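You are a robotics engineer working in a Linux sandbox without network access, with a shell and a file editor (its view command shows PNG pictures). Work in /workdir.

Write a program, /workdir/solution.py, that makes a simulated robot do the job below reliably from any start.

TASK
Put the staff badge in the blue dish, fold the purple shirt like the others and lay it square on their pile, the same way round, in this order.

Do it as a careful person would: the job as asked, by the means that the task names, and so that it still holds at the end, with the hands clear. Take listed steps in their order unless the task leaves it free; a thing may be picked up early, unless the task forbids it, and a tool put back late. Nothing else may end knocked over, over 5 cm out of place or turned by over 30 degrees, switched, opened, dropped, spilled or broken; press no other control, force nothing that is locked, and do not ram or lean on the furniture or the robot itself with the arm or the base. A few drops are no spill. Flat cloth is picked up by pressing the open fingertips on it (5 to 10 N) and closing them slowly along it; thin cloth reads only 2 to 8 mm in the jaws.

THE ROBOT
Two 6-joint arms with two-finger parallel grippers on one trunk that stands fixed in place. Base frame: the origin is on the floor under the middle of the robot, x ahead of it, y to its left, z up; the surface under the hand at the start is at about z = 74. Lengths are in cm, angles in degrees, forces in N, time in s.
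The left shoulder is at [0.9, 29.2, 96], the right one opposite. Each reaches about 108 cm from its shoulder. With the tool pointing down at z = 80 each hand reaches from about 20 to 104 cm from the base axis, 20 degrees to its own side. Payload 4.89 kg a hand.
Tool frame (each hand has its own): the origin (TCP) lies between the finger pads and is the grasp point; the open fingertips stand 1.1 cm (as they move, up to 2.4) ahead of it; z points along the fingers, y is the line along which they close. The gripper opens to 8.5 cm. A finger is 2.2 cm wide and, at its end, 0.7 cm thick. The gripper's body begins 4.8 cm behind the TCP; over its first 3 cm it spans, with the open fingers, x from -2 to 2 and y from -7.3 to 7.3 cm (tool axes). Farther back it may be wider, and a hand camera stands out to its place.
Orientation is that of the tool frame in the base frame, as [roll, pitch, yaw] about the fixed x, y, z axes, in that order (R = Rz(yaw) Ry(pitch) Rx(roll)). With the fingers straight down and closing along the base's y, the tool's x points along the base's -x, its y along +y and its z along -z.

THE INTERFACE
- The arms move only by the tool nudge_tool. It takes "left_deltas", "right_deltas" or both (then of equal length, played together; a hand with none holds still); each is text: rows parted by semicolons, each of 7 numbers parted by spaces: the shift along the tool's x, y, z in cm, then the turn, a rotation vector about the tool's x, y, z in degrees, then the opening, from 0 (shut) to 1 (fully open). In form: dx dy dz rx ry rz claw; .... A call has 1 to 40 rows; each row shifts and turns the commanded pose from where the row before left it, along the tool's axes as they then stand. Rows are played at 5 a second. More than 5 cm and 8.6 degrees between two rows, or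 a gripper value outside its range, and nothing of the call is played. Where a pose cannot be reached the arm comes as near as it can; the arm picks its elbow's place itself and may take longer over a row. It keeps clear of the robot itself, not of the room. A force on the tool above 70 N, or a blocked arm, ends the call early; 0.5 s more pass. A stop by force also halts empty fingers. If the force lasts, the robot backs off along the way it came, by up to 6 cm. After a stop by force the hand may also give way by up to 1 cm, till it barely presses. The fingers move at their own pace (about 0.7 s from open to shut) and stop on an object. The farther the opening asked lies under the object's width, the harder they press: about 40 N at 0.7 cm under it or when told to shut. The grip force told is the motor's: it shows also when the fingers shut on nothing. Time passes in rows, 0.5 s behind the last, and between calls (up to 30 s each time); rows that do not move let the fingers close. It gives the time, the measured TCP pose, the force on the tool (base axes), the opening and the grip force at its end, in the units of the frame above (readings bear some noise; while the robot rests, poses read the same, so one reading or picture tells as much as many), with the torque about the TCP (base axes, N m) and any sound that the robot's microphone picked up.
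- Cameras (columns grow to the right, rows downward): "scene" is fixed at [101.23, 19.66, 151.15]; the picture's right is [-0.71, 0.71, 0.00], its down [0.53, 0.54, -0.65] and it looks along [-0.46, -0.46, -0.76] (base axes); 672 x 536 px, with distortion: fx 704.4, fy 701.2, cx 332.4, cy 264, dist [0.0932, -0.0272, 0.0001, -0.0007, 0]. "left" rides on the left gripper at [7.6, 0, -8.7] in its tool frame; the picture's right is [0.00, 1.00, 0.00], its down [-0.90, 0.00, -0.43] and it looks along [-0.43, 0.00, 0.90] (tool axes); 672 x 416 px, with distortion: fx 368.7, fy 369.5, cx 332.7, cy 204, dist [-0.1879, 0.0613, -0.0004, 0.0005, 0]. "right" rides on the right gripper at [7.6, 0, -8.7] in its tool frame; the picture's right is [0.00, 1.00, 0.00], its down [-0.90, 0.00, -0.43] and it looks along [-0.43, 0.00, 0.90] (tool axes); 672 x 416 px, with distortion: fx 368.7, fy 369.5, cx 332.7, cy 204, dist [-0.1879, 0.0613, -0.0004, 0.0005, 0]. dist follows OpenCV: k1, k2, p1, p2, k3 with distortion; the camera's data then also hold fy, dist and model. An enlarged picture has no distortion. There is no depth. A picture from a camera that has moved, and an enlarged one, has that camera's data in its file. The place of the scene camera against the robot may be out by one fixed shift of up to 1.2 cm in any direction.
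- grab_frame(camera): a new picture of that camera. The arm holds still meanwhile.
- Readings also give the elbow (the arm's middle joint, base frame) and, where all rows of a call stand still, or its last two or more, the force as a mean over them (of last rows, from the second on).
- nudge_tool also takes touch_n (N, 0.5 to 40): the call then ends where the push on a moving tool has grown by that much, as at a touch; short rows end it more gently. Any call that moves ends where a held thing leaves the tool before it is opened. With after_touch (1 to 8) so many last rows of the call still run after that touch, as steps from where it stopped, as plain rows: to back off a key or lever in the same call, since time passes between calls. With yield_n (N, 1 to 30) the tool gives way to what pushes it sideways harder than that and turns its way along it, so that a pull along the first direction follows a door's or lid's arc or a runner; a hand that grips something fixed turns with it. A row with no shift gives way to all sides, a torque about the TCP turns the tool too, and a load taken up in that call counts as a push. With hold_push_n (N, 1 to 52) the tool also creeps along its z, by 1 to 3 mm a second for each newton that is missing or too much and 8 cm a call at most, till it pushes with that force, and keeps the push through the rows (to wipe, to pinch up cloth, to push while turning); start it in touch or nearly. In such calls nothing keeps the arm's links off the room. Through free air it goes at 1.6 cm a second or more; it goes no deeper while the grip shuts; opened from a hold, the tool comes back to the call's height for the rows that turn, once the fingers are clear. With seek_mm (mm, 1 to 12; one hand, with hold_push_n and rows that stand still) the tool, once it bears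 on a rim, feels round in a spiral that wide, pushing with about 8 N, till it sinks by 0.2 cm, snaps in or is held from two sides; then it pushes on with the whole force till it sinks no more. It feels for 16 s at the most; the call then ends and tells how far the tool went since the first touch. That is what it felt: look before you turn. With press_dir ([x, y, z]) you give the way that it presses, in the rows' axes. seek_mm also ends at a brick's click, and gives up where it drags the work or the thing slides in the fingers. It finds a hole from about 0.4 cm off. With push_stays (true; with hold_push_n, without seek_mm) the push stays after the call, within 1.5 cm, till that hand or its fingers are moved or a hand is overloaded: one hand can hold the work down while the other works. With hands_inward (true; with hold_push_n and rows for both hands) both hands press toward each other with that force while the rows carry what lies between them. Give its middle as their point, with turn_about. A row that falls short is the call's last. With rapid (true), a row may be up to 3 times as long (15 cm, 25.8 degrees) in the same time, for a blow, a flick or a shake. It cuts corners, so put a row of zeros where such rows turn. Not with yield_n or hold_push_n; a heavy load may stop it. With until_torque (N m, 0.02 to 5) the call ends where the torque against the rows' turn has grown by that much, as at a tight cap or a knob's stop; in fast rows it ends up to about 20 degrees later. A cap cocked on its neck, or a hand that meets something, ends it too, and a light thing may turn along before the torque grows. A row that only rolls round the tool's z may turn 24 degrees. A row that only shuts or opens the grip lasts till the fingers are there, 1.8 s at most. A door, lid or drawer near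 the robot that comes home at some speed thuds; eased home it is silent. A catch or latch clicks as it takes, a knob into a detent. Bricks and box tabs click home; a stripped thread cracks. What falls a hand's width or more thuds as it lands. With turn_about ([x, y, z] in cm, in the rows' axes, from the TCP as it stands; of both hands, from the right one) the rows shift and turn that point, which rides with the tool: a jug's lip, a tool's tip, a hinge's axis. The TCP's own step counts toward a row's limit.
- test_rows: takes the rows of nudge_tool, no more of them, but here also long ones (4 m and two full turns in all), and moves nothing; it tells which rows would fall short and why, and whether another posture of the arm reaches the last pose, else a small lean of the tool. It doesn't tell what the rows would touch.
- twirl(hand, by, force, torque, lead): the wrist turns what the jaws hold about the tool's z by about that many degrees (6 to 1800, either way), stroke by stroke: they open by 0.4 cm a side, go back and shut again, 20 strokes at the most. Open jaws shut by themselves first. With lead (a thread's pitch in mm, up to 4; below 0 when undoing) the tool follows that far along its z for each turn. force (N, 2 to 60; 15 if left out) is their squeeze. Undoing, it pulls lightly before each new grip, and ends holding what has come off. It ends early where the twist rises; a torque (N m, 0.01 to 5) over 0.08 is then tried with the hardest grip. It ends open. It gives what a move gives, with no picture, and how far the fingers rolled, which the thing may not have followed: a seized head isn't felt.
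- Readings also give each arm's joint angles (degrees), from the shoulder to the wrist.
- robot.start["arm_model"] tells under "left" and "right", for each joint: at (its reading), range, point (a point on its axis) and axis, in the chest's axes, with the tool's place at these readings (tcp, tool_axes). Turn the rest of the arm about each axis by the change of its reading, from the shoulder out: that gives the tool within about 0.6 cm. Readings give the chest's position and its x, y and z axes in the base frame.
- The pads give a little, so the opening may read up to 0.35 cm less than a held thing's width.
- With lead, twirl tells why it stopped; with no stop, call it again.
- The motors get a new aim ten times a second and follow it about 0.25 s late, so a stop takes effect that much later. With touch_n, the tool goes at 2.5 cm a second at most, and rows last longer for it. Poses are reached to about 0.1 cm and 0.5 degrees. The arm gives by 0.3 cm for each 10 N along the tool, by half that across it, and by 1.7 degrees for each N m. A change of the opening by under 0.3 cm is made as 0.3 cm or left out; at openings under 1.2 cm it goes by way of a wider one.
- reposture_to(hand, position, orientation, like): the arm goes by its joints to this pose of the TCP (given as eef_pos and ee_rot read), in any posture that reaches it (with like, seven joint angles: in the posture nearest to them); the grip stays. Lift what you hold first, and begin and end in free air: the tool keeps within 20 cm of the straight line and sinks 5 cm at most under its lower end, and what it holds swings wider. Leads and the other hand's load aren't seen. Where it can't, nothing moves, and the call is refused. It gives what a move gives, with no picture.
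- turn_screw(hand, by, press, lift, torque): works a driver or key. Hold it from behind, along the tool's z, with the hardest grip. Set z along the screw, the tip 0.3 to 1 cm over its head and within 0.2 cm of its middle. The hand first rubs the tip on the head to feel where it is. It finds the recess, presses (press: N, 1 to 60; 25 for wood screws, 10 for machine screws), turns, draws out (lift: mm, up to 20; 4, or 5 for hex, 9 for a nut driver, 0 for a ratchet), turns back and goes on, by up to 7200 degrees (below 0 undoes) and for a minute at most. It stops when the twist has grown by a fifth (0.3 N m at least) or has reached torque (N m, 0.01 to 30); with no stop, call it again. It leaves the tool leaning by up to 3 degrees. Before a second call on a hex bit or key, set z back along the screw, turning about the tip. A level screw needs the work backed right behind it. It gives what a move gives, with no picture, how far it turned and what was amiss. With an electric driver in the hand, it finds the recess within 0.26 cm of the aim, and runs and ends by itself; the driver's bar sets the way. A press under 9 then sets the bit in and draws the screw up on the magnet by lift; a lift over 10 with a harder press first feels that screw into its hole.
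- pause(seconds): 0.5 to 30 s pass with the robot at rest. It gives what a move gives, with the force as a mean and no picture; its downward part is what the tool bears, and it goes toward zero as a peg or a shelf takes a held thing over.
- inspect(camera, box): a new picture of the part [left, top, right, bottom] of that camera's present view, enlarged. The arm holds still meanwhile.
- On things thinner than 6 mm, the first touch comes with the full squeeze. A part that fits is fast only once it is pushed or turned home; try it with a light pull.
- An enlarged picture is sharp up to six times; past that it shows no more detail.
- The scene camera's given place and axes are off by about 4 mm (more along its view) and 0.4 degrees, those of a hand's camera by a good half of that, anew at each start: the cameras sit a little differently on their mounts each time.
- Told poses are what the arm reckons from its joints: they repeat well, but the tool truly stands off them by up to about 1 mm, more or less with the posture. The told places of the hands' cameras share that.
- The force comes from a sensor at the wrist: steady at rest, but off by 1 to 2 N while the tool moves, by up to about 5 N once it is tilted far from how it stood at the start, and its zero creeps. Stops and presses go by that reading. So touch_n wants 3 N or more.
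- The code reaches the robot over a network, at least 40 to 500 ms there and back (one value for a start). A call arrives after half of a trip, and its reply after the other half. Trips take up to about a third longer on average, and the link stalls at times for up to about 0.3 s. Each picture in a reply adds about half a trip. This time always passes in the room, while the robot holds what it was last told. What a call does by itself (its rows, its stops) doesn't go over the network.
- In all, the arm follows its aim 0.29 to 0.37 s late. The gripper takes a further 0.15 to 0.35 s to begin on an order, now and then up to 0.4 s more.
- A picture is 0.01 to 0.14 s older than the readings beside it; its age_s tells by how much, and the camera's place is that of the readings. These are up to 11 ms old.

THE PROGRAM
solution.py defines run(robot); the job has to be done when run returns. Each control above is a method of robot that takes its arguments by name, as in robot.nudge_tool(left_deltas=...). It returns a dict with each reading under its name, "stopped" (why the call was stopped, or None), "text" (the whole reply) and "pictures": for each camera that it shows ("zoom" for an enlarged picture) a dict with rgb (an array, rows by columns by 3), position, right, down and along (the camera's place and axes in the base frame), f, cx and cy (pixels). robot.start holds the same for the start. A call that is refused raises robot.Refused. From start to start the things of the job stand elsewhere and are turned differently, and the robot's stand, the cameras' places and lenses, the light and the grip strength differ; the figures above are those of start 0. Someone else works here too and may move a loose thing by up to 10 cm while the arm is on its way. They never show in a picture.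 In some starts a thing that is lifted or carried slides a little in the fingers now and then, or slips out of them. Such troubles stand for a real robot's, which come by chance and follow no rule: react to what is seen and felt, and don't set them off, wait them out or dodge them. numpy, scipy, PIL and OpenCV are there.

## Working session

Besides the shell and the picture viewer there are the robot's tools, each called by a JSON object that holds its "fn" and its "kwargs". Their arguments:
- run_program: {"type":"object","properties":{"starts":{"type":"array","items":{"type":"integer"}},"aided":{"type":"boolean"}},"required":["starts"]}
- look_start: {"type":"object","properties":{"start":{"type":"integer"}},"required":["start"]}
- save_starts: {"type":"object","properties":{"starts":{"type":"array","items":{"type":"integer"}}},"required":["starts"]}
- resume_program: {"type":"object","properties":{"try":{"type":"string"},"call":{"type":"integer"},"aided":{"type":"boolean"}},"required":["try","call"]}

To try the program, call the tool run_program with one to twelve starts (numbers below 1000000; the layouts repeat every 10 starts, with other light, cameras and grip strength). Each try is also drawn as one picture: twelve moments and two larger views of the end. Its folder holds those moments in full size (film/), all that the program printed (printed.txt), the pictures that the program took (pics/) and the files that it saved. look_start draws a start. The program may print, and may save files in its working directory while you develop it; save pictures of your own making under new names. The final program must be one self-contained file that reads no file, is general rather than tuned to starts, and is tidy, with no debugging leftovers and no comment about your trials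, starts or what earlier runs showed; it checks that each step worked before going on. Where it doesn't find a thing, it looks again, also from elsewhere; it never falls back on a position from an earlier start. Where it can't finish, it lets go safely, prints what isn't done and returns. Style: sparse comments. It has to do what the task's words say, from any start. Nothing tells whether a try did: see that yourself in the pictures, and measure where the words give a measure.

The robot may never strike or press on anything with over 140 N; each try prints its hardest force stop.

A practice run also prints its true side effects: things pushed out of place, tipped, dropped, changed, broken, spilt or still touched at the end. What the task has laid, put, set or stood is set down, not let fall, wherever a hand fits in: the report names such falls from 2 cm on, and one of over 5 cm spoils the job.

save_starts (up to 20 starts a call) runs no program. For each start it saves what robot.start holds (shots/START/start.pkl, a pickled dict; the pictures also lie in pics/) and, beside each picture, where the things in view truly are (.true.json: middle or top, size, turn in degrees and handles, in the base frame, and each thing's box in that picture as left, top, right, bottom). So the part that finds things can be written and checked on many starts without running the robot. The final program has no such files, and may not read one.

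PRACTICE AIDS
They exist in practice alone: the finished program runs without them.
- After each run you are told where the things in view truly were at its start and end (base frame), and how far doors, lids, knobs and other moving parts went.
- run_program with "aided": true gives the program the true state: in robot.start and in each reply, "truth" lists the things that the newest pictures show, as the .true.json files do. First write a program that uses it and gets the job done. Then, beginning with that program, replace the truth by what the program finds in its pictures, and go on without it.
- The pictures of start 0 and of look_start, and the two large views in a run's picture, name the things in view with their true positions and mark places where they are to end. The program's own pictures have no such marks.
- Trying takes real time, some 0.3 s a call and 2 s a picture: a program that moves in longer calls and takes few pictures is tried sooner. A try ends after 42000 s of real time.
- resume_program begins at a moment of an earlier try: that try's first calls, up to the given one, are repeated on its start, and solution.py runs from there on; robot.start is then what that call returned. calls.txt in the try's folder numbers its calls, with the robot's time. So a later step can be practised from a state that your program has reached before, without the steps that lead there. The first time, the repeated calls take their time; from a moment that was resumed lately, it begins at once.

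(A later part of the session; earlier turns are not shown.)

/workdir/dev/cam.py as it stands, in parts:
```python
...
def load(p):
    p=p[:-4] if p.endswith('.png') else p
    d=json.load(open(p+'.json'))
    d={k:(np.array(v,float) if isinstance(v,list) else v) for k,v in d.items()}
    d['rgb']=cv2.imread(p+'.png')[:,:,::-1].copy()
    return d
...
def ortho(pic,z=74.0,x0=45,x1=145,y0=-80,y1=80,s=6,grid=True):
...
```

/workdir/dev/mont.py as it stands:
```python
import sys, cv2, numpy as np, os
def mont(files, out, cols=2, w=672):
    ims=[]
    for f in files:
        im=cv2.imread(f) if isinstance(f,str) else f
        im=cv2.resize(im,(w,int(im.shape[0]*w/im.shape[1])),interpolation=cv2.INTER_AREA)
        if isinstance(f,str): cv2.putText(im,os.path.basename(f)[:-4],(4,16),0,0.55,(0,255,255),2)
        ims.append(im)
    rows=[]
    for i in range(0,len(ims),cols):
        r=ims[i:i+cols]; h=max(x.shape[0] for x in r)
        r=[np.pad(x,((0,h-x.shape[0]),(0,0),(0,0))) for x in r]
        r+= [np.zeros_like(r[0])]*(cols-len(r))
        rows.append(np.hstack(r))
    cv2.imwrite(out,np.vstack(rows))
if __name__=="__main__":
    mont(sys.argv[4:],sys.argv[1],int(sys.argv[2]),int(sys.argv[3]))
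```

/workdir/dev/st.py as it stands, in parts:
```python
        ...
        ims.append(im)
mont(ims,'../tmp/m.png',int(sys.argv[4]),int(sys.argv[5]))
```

View /workdir/tmp/a.png

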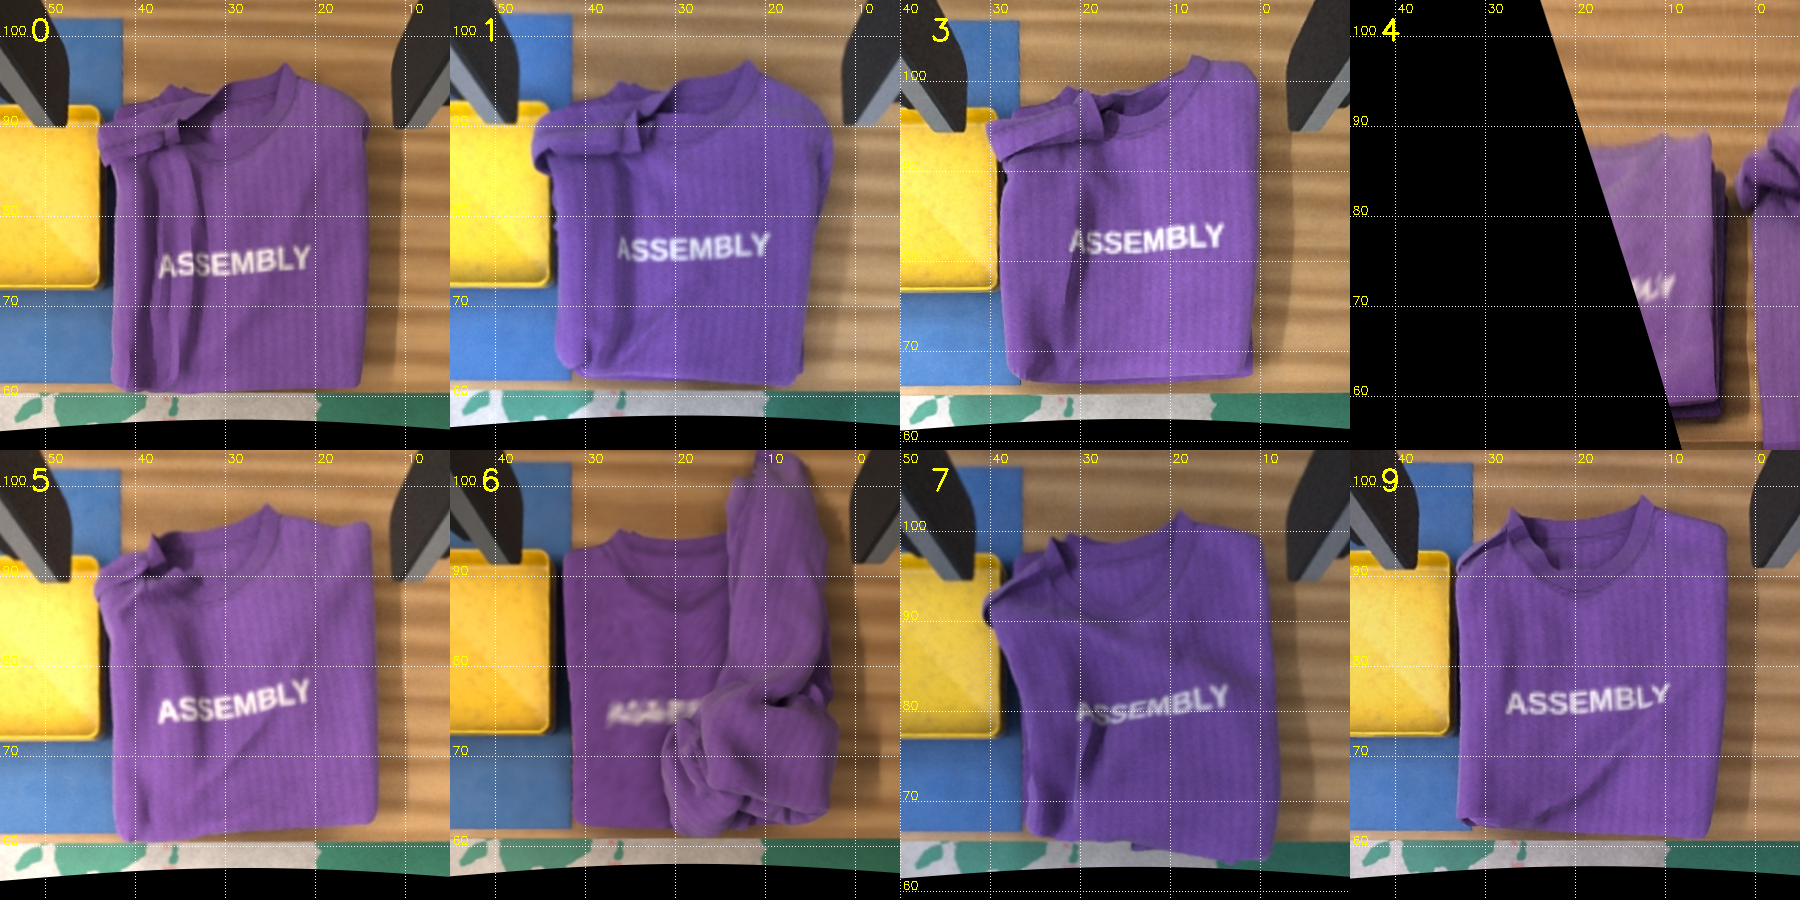

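View /workdir/tmp/m.png

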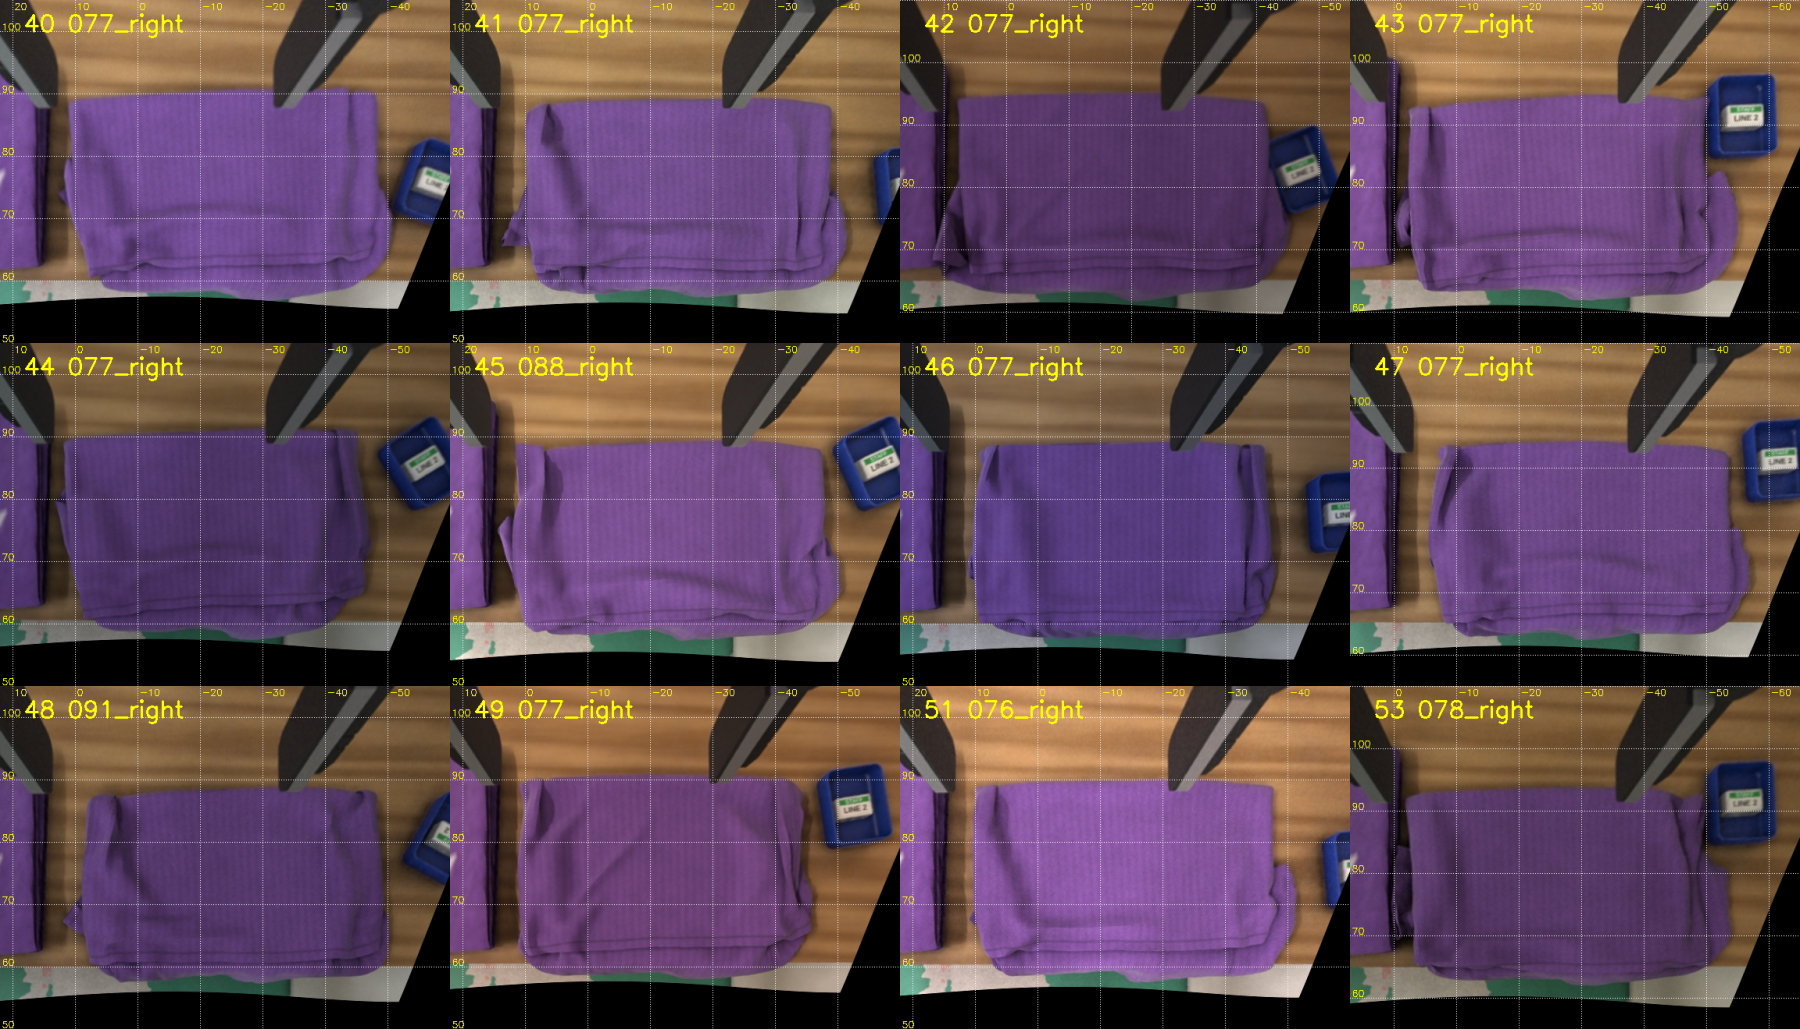

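```bash
cd /workdir/runs; for d in 018_start[013579] 019_start*; do echo "== $d $(grep variant $d/printed.txt)"; grep -E ' (hem|edge|edge grasp|hem hang|hem laid|overhangs|rim) ' $d/printed.txt | grep -v "hem down" | sed 's/ || l/ L/; s/F([^)]*)//g' | cut -d' ' -f4- | awk '{ if ($1=="overhangs"||$1=="rim"||$2~/^\{/) {sub(/ L .*/,"")}; print}' | tail -6 | cut -c1-150; grep -A1 'hem laid' $d/printed.txt | tail -1 | cut -c1-150; done
```

```text
== 018_start0 
hem {left:(4.5 6.1), right:(-36.5 5.6)}
edge grasp L (59.6 4.7 74.5) w0.31  | r (59.1 -36.4 74.4) w0.36 
hem hang L (63.9 5.5 142.0) w0.31  | r (63.9 -35.2 142.0) w0.36 
hem laid L (60.6 5.8 75.9) w0.31  | r (61.1 -35.2 76.0) w0.36 
overhangs (10.1 9.6 9.6 8.6 8.1 7.1 7.1 6.8 0.5) (5.8 7.1)
rim 24.4 24.6
    true own ((58.8 8.3 76.1) (59.3 -36.7 76.7) (67.2 -35.5 74.1) (61.1 11.7 76.4)) neck (58.5 -13.8 64.1) top 78.6
== 018_start1 
hem {left:(7.3 5.3), right:(-33.2 6.1)}
edge grasp L (59.7 7.3 74.4) w0.29  | r (59.3 -33.2 74.3) w0.44 
hem hang L (64.2 5.6 141.9) w0.29  | r (64.2 -34.6 142.0) w0.44 
hem laid L (62.1 5.7 75.9) w0.29  | r (62.2 -34.9 75.9) w0.44 
overhangs (10.6 10.6 10.6 9.6 8.6 5.6 2.3 1.1 -5.8) (4.1 4.1)
rim 24.0 25.6
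    true own ((59.5 7.2 76.8) (60.0 -36.9 76.1) (65.9 -36.1 74.1) (65.3 10.3 75.5)) neck (58.1 -14.6 64.3) top 78.7
== 018_start3 
hem {left:(-5.7 4.6), right:(-45.7 6.1)}
edge grasp L (64.4 -5.6 74.4) w0.36  | r (63.9 -45.6 74.4) w0.36 
hem hang L (68.9 -6.4 142.0) w0.36  | r (68.8 -46.4 142.0) w0.36 
hem laid L (65.4 -6.3 75.8) w0.36  | r (65.1 -46.2 75.8) w0.36 
overhangs (11.3 11.6 10.8 10.3 9.6 8.3 6.6 4.8 2.8) (-4.4 5.3)
rim 24.2 25.5
    true own ((63.1 -4.8 75.7) (64.0 -47.6 75.2) (68.8 -47.6 74.1) (62.1 -2.7 73.6)) neck (63.3 -27.1 62.7) top 78.0
== 018_start5 
hem {left:(5.7 6.3), right:(-34.8 5.3)}
edge grasp L (59.7 5.7 74.5) w0.36  | r (59.2 -34.8 74.4) w0.40 
hem hang L (64.0 6.4 142.0) w0.36  | r (64.1 -33.9 141.9) w0.40 
hem laid L (61.2 6.0 75.8) w0.36  | r (61.7 -34.0 75.9) w0.40 
overhangs (11.3 10.3 10.1 8.8 8.6 7.6 6.8 3.8 1.8) (8.2 5.8)
rim 24.8 24.8
    true own ((58.9 8.7 76.3) (60.1 -35.6 76.6) (61.8 -35.4 74.1) (60.1 12.6 77.7)) neck (58.1 -12.0 64.2) top 79.8
== 018_start7 
hem {left:(-0.9 5.8), right:(-40.7 5.6)}
edge grasp L (64.5 -1.0 74.3) w0.30  | r (64.0 -40.5 74.5) w0.42 
hem hang L (68.7 -0.2 142.0) w0.30  | r (68.8 -39.8 142.0) w0.42 
hem laid L (65.9 -0.2 76.0) w0.30  | r (66.1 -39.7 75.9) w0.42 
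overhangs (11.8 10.3 10.1 9.6 8.8 7.6 6.3 5.8 1.1) (0.6 6.3)
rim 24.5 24.3
    true own ((63.7 2.0 76.0) (64.2 -41.3 76.8) (64.6 -40.2 72.2) (64.5 5.8 75.7)) neck (63.4 -17.7 63.3) top 78.6
== 018_start9 
hem {left:(-2.3 6.3), right:(-44.0 6.3)}
edge grasp L (59.5 -2.2 74.5) w0.35  | r (58.7 -44.1 74.5) w0.35 
hem hang L (64.0 -2.1 142.0) w0.35  | r (64.1 -44.0 142.0) w0.35 
hem laid L (61.4 -2.1 75.9) w0.35  | r (61.6 -44.0 75.9) w0.35 
overhangs (10.8 10.1 10.6 9.6 9.3 8.6 7.3 6.3 3.1) (-2.0 6.6)
rim 25.4 25.1
    true own ((59.9 0.6 76.7) (60.3 -45.7 76.6) (61.1 -44.4 74.1) (57.9 1.9 75.0)) neck (58.9 -21.9 63.4) top 78.4
== 019_start40 variant 6.3 high
hem {left:(4.9 5.3), right:(-35.1 3.8)}
edge grasp L (59.3 4.9 74.3) w0.36  | r (58.9 -35.1 74.4) w0.36 
hem hang L (64.0 5.2 142.0) w0.36  | r (64.0 -34.6 142.0) w0.36 
hem laid L (66.3 5.4 75.9) w0.36  | r (66.2 -34.7 75.9) w0.36 
overhangs (8.8 8.6 9.3 7.8 6.1 4.1 2.0 -3.0 -11.0) (5.9 2.0)
rim 25.5 30.1
    true own ((63.7 6.7 77.7) (65.2 -35.9 75.5) (69.2 -35.6 74.1) (75.0 8.4 74.1)) neck (57.4 -13.0 67.2) top 78.3
== 019_start41 variant 7.3 high
hem {left:(5.9 3.6), right:(-34.4 4.3)}
edge grasp L (59.4 5.7 74.4) w0.31  | r (58.9 -34.4 74.4) w0.31 
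hem hang L (64.1 5.5 141.9) w0.31  | r (63.9 -34.7 142.0) w0.31 
hem laid L (64.7 5.2 75.9) w0.31  | r (64.7 -34.7 75.9) w0.31 
overhangs (11.1 10.3 10.6 9.3 8.1 6.1 3.1 0.8 -5.7) (4.4 4.3)
rim 24.2 28.5
    true own ((62.9 7.8 76.2) (64.3 -36.7 75.7) (68.5 -36.9 74.1) (68.1 11.8 74.1)) neck (58.1 -13.8 64.6) top 77.8
== 019_start42 variant 7.0 high
hem {left:(3.1 4.1), right:(-35.9 4.1)}
edge grasp L (64.3 3.2 74.2) w0.29  | r (64.0 -35.9 74.3) w0.32 
hem hang L (69.0 2.4 141.9) w0.29  | r (68.7 -36.6 141.9) w0.36 
hem laid L (69.6 2.5 75.8) w0.29  | r (69.9 -36.9 75.8) w0.32 
overhangs (9.6 9.3 9.6 7.6 6.8 5.3 3.6 2.0 0.5) (1.4 4.6)
rim 24.8 29.8
    true own ((66.7 4.5 77.7) (68.8 -39.8 75.5) (72.3 -40.8 75.0) (67.3 7.2 77.6)) neck (62.7 -17.0 66.4) top 80.0
== 019_start43 variant 7.3 high
hem {left:(-7.5 4.8), right:(-46.0 4.1)}
edge grasp L (64.5 -7.4 74.5) w0.31  | r (63.9 -46.0 74.4) w0.39 
hem hang L (69.1 -7.8 142.0) w0.31  | r (69.1 -46.3 142.0) w0.39 
hem laid L (69.9 -7.6 75.9) w0.31  | r (69.9 -46.1 75.9) w0.39 
overhangs (10.1 9.6 9.8 7.8 7.1 5.6 3.1 2.0 -5.8) (-8.5 4.3)
rim 24.2 29.0
    true own ((67.1 -6.0 76.5) (69.3 -47.2 75.0) (72.1 -48.1 74.1) (73.3 -2.9 74.1)) neck (62.6 -25.0 65.8) top 78.3
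== 019_start44 variant 6.3 high
hem {left:(-4.0 3.8), right:(-42.8 1.8)}
edge grasp L (59.4 -4.1 74.3) w0.28  | r (58.7 -42.8 74.4) w0.28 
hem hang L (63.9 -3.9 142.0) w0.28  | r (64.1 -42.5 141.9) w0.28 
hem laid L (64.8 -3.8 75.9) w0.28  | r (64.9 -42.6 75.9) w0.28 
overhangs (8.1 8.1 8.1 7.1 5.3 3.6 2.0 -1.8 -12.0) (-3.3 2.0)
rim 25.0 30.5
    true own ((61.9 -1.7 77.5) (65.8 -45.5 75.0) (72.0 -42.6 74.1) (71.7 -0.2 74.1)) neck (58.0 -21.7 67.3) top 78.5
== 019_start45 variant 8.0 side
hem {left:(5.1 5.1), right:(-33.7 4.1)}
edge grasp L (59.5 5.1 74.4) w0.30  | r (59.0 -33.6 74.4) w0.42 
hem hang L (64.1 6.1 142.0) w0.30  | r (63.9 -32.3 142.0) w0.34 
hem laid L (64.3 6.1 75.9) w0.27  | r (64.1 -32.4 75.9) w0.34 
overhangs (9.1 8.8 9.3 8.1 7.1 5.6 1.6 -0.2 -10.0) (5.3 3.8)
rim 24.2 28.6
    true own ((60.5 7.5 77.7) (62.8 -33.7 76.7) (67.2 -34.5 74.1) (71.4 11.2 74.7)) neck (57.8 -12.0 65.6) top 78.9
== 019_start46 variant 7.3 high
hem {left:(-4.0 2.3), right:(-43.5 2.3)}
edge grasp L (59.4 -4.0 74.3) w0.36  | r (58.8 -43.5 74.4) w0.26 
hem hang L (63.7 -4.6 142.0) w0.36  | r (63.9 -44.0 142.0) w0.26 
hem laid L (62.7 -4.4 75.8) w0.36  | r (62.6 -43.8 75.9) w0.26 
overhangs (9.8 9.3 9.3 8.1 6.6 4.3 2.0 -1.0 -10.0) (-5.7 2.8)
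rim 23.1 28.6
    true own ((60.2 -2.5 76.1) (62.8 -46.4 74.9) (71.5 -43.4 74.1) (69.7 0.6 75.2)) neck (57.9 -24.1 65.4) top 77.8
== 019_start47 variant 7.3 low
hem {left:(-0.9 3.8), right:(-40.4 2.1)}
edge grasp L (64.3 -0.9 74.3) w0.28  | r (64.0 -40.3 74.4) w0.32 
hem hang L (69.2 -0.2 141.9) w0.28  | r (69.0 -39.4 142.0) w0.32 
hem laid L (68.3 -0.3 75.9) w0.28  | r (68.8 -39.6 75.8) w0.32 
overhangs (11.8 10.8 10.8 10.8 8.3 6.6 2.8 -0.5 -12.0) (-0.9 4.1)
rim 22.4 28.8
    true own ((65.6 1.7 76.8) (68.9 -42.2 76.1) (72.9 -41.9 74.1) (76.6 3.9 74.6)) neck (62.3 -17.0 65.2) top 78.2
== 019_start48 variant 8.0 side
hem {left:(-5.6 4.1), right:(-45.3 3.3)}
edge grasp L (59.4 -5.5 74.5) w0.37  | r (58.8 -45.4 74.6) w0.27 
hem hang L (64.0 -4.7 142.0) w0.37  | r (64.1 -44.4 142.1) w0.27 
hem laid L (64.4 -5.0 76.0) w0.37  | r (64.1 -44.5 75.9) w0.24 
overhangs (11.1 10.3 10.6 9.8 9.3 7.1 3.1 -1.0 -5.8) (-5.3 4.3)
rim 22.8 28.0
    true own ((62.0 -2.7 76.9) (64.1 -46.7 75.3) (66.6 -45.6 74.1) (67.0 -0.3 74.1)) neck (58.0 -23.4 64.0) top 78.5
== 019_start49 variant 6.3 low
hem {left:(-3.7 3.3), right:(-42.9 2.8)}
edge grasp L (59.5 -3.7 74.5) w0.26  | r (58.7 -42.9 74.5) w0.23 
hem hang L (64.1 -3.5 142.1) w0.26  | r (63.9 -42.6 142.0) w0.23 
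hem laid L (64.9 -3.4 75.9) w0.26  | r (65.1 -42.3 76.0) w0.23 
overhangs (8.6 8.3 8.3 6.8 5.6 3.8 1.6 0.0 -12.0) (-4.4 2.8)
rim 23.4 30.3
    true own ((62.2 -2.1 76.8) (65.5 -45.3 75.5) (69.6 -41.6 74.1) (70.7 -2.4 74.1)) neck (57.8 -21.4 66.5) top 78.0
== 019_start51 variant 6.8 low
hem {left:(4.6 3.8), right:(-35.4 3.8)}
edge grasp L (59.3 4.6 74.4) w0.29  | r (58.8 -35.4 74.3) w0.32 
hem hang L (63.7 5.5 142.0) w0.29  | r (63.5 -34.9 142.1) w0.32 
hem laid L (64.9 5.1 75.9) w0.29  | r (65.0 -34.5 75.8) w0.32 
overhangs (10.1 9.3 9.6 8.8 7.6 6.1 3.6 0.2 -7.2) (4.3 4.6)
rim 24.5 29.5
    true own ((62.4 6.5 76.8) (65.0 -35.4 74.7) (68.3 -36.7 74.1) (69.7 9.8 74.2)) neck (58.4 -12.3 65.0) top 78.2
== 019_start53 variant 8.0 side
hem {left:(-5.5 4.3), right:(-44.5 4.3)}
edge grasp L (64.3 -5.6 74.4) w0.37  | r (63.8 -44.5 74.3) w0.40 
hem hang L (69.3 -7.4 141.9) w0.37  | r (68.7 -46.2 141.8) w0.40 
hem laid L (68.3 -7.6 75.8) w0.37  | r (68.6 -46.4 75.9) w0.40 
overhangs (9.1 8.6 8.8 7.8 6.1 4.1 1.6 -1.0 -4.2) (-8.3 3.1)
rim 24.7 28.3
    true own ((67.3 -4.2 75.2) (67.1 -47.6 75.2) (72.5 -47.8 74.1) (69.9 -1.0 74.1)) neck (62.8 -25.4 66.0) top 78.3
```

```bash
cd /workdir/dev; python3 - <<'E'
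import glob
from cam import *
from mont import mont
ims=[]
for n in (40,42,43,46,49,41):
    d='../runs/019_start%d'%n
    fs=sorted(glob.glob(d+'/pics/*_scene.png'))
    for f in fs[-3:]:
        im=cv2.imread(f)[120:536,120:672].copy()
        cv2.putText(im,"%d %s"%(n,f[-13:-4]),(10,30),0,.8,(0,255,255),2); ims.append(im)
mont(ims[:12],'../tmp/m.png',3,600)
E
```

```text
(no output)
```

View /workdir/tmp/m.png

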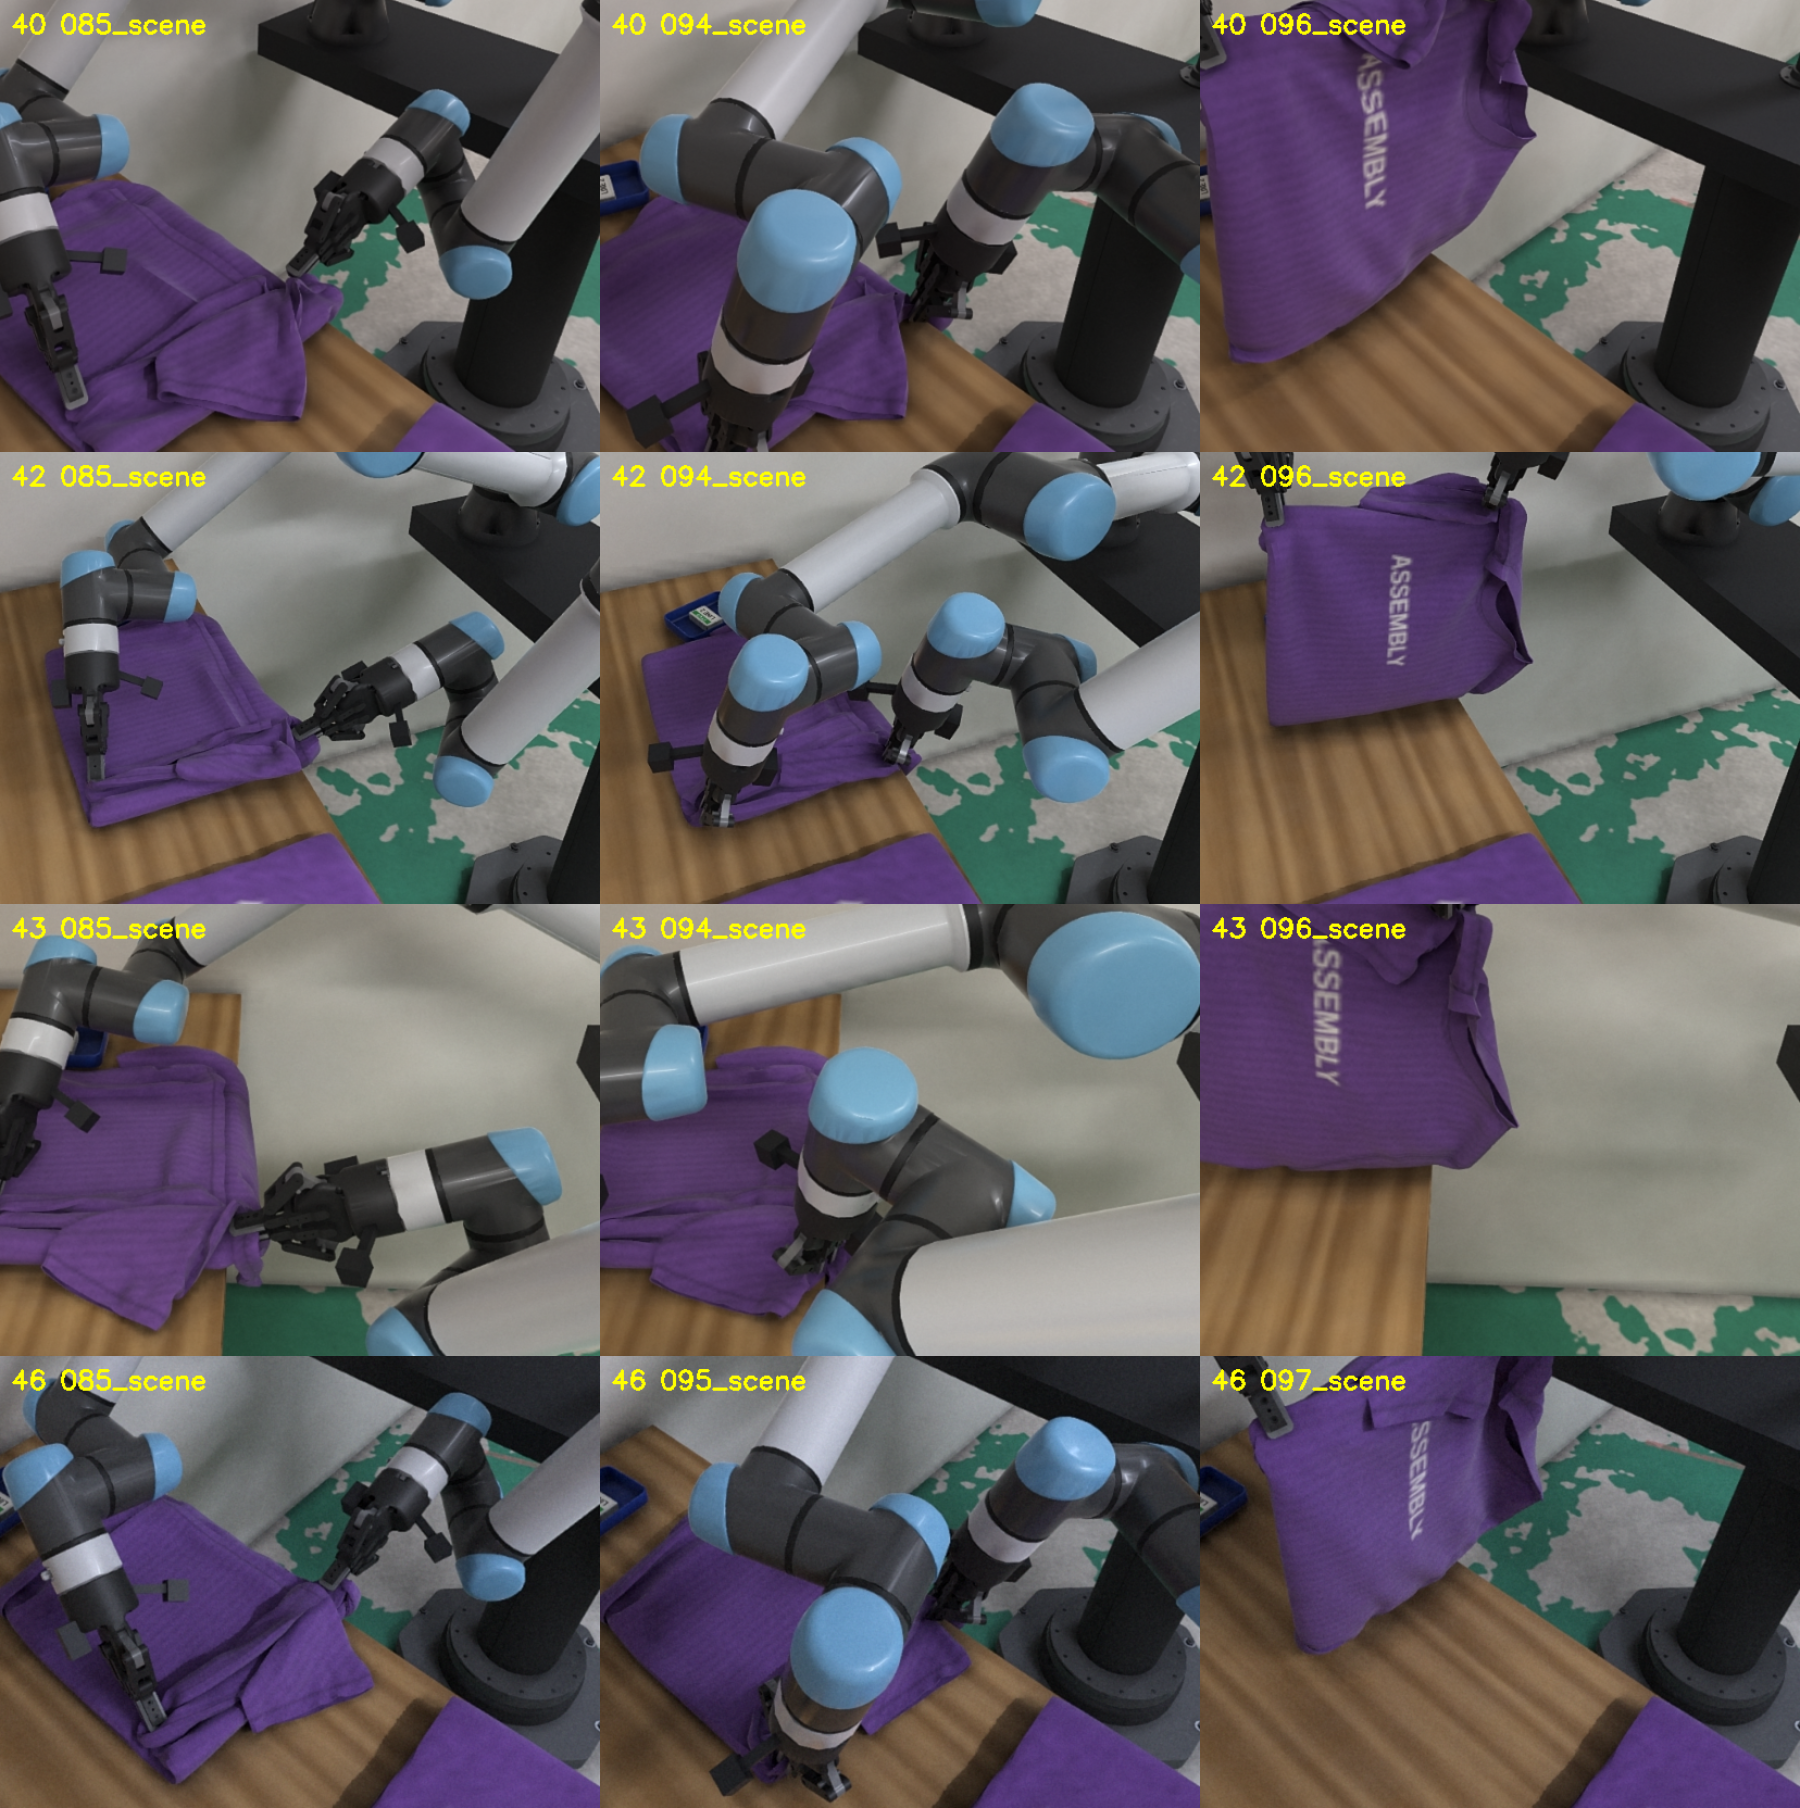

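```bash
cd /workdir/dev; ls ../runs/018_start9/pics | grep png | tail -16 | tr '\n' ' '; python3 - <<'E'
import glob
from cam import *
from mont import mont
OFF={0:(0,0),1:(0,0),5:(0,0),2:(5,-5),7:(5,-5),3:(5,-15),4:(0,-10),6:(0,-10),8:(0,-10),9:(0,-10)}
ims=[]
for k in (-2,-1):
  for n in (0,1,3,5,7,9):
    d='../runs/018_start%d'%n; ox,oy=OFF[n%10]
    f=sorted(glob.glob(d+'/pics/*_right.png'))[k]
    im=ortho(load(f),75,50+ox,95+ox,-45+oy,20+oy,9)[:,:,::-1].copy()
    cv2.putText(im,"%d %s"%(n,f[-13:-4]),(30,40),0,1,(0,255,255),2); ims.append(im)
mont(ims,'../tmp/m.png',3,585)
E
```

```text
042_left.png 043_scene.png 045_left.png 052_scene.png 059_left.png 060_right.png 061_scene.png 065_scene.png 068_scene.png 071_left.png 075_right.png 086_right.png 093_scene.png 095_scene.png 097_scene.png 102_left.png 
```

View /workdir/tmp/m.png

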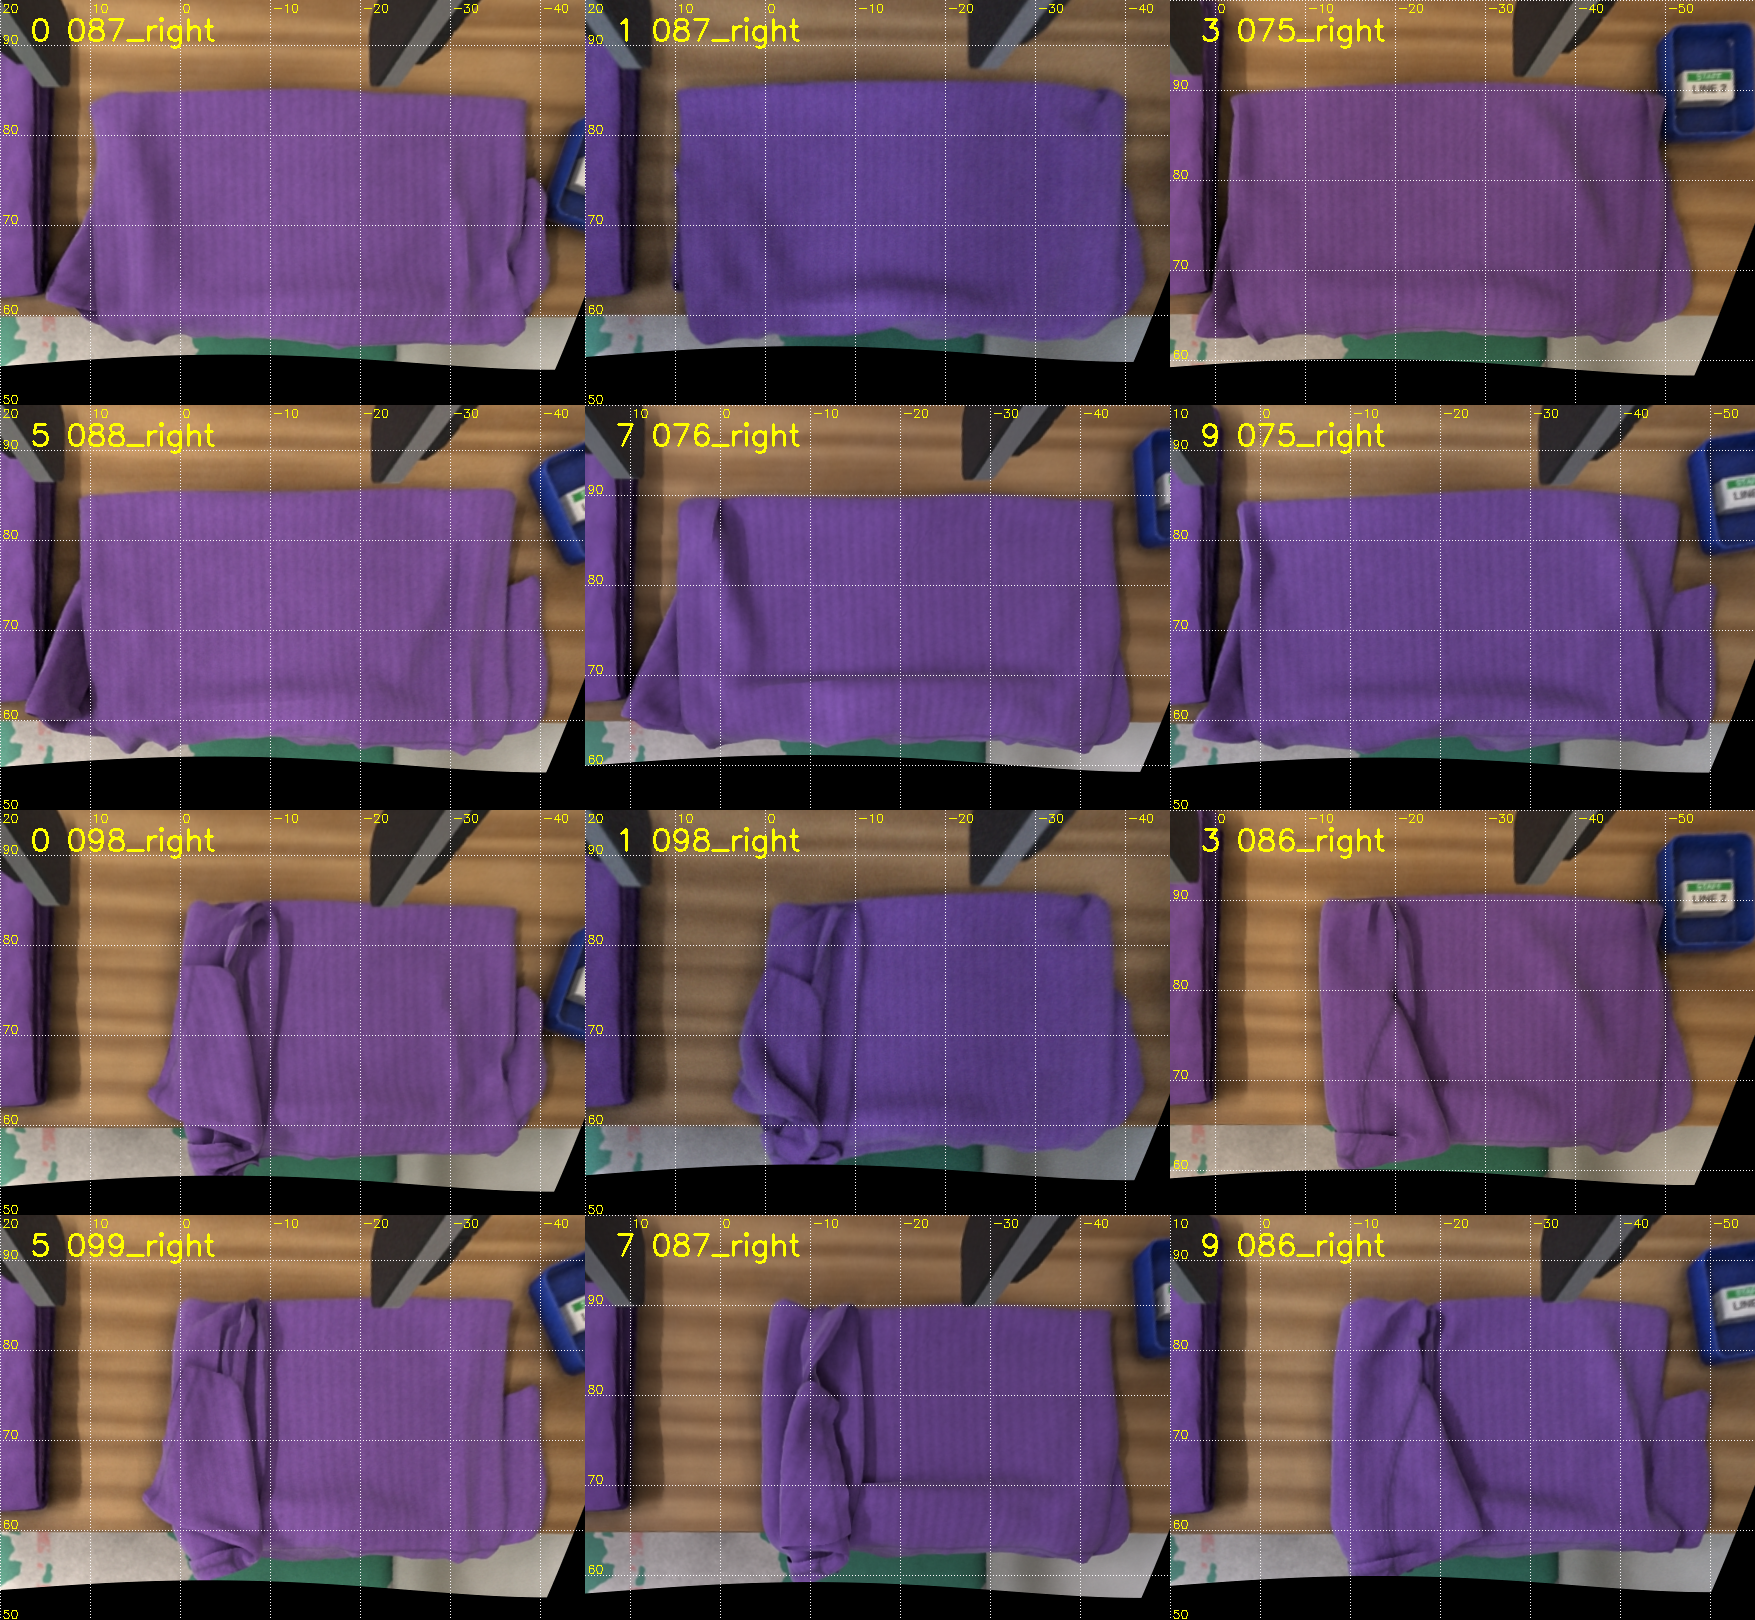

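```bash
cd /workdir/runs; for d in 018_start[013579] 019_start*; do echo "$d $(grep -A1 'hem hang' $d/printed.txt | tail -1 | cut -c1-150)"; done; cd ../dev; python3 - <<'E'
import glob
from cam import *
from mont import mont
ims=[]
for n,ks in ((9,(65,68,71)),(3,(65,68,71)),(0,(77,80,83)),(1,(77,80,83))):
    d='../runs/018_start%d'%n
    for k in ks:
        f=glob.glob(d+'/pics/%03d_*.png'%k)
        if f: ims.append(f[0])
mont(ims,'../tmp/m.png',3,600)
E
```

```text
018_start0     true own ((62.1 8.0 142.1) (62.1 -36.7 142.6) (69.1 -34.7 90.4) (62.7 12.9 91.6)) neck (62.7 -13.2 80.4) top 144.4
018_start1     true own ((61.5 7.1 142.7) (61.9 -36.5 142.0) (68.4 -37.2 90.7) (65.0 10.5 90.5)) neck (63.2 -14.8 80.5) top 144.5
018_start3     true own ((66.6 -4.9 141.9) (67.7 -47.8 141.2) (74.1 -49.4 89.3) (67.6 -0.5 89.4)) neck (66.8 -26.6 78.9) top 144.0
018_start5     true own ((61.7 9.0 142.3) (62.4 -35.5 142.6) (69.2 -35.7 89.8) (61.1 13.3 91.5)) neck (62.2 -11.6 80.3) top 144.3
018_start7     true own ((66.4 2.1 141.9) (66.8 -41.3 142.7) (73.8 -41.2 89.0) (66.7 6.4 90.8)) neck (68.3 -17.3 79.7) top 144.3
018_start9     true own ((62.4 0.6 142.7) (62.8 -45.8 142.5) (68.8 -46.0 90.3) (64.3 3.3 91.0)) neck (62.4 -21.4 80.3) top 144.2
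019_start40     true own ((61.3 6.6 143.6) (63.1 -35.9 141.5) (66.8 -39.1 88.0) (62.6 13.1 90.8)) neck (63.6 -12.8 78.4) top 144.2
019_start41     true own ((62.2 8.0 142.0) (63.4 -36.7 141.8) (68.7 -31.2 87.1) (63.5 11.9 88.0)) neck (62.7 -13.5 76.9) top 143.7
019_start42     true own ((65.9 4.5 143.5) (67.6 -39.0 141.0) (69.4 -42.5 87.5) (65.4 8.7 88.3)) neck (69.2 -16.7 77.8) top 144.5
019_start43     true own ((66.3 -6.2 142.4) (68.5 -47.3 141.0) (70.6 -46.2 87.0) (68.8 -1.1 89.3)) neck (68.5 -24.9 78.1) top 144.1
019_start44     true own ((60.9 -1.9 143.3) (63.9 -44.8 140.2) (71.1 -42.6 86.3) (63.7 1.7 88.1)) neck (62.0 -21.2 76.8) top 144.3
019_start45     true own ((60.2 7.5 143.4) (62.5 -33.7 142.7) (69.3 -31.8 88.6) (63.0 13.8 89.3)) neck (64.3 -11.9 78.7) top 144.6
019_start46     true own ((60.9 -2.6 142.9) (63.7 -46.2 140.7) (66.1 -42.3 86.3) (63.3 0.3 86.9)) neck (63.8 -23.7 76.6) top 143.7
019_start47     true own ((66.4 1.8 142.7) (67.5 -41.4 141.4) (72.3 -44.4 86.0) (63.0 4.0 88.4)) neck (69.8 -17.1 76.5) top 144.0
019_start48     true own ((61.7 -2.5 142.7) (64.1 -46.4 141.0) (70.8 -43.9 86.9) (65.9 -0.1 88.1)) neck (63.4 -23.7 77.0) top 143.9
019_start49     true own ((61.4 -2.2 142.8) (63.7 -45.1 140.7) (66.4 -46.4 86.7) (69.4 -0.9 88.0)) neck (65.0 -21.0 77.0) top 143.9
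019_start51     true own ((61.1 6.8 142.7) (63.0 -35.8 141.1) (70.9 -33.7 86.4) (64.1 11.5 87.9)) neck (62.6 -12.1 76.8) top 144.0
019_start53     true own ((68.1 -4.2 141.1) (67.4 -47.4 141.0) (72.8 -48.0 88.3) (71.6 -0.1 89.8)) neck (67.5 -25.0 78.9) top 143.6
```

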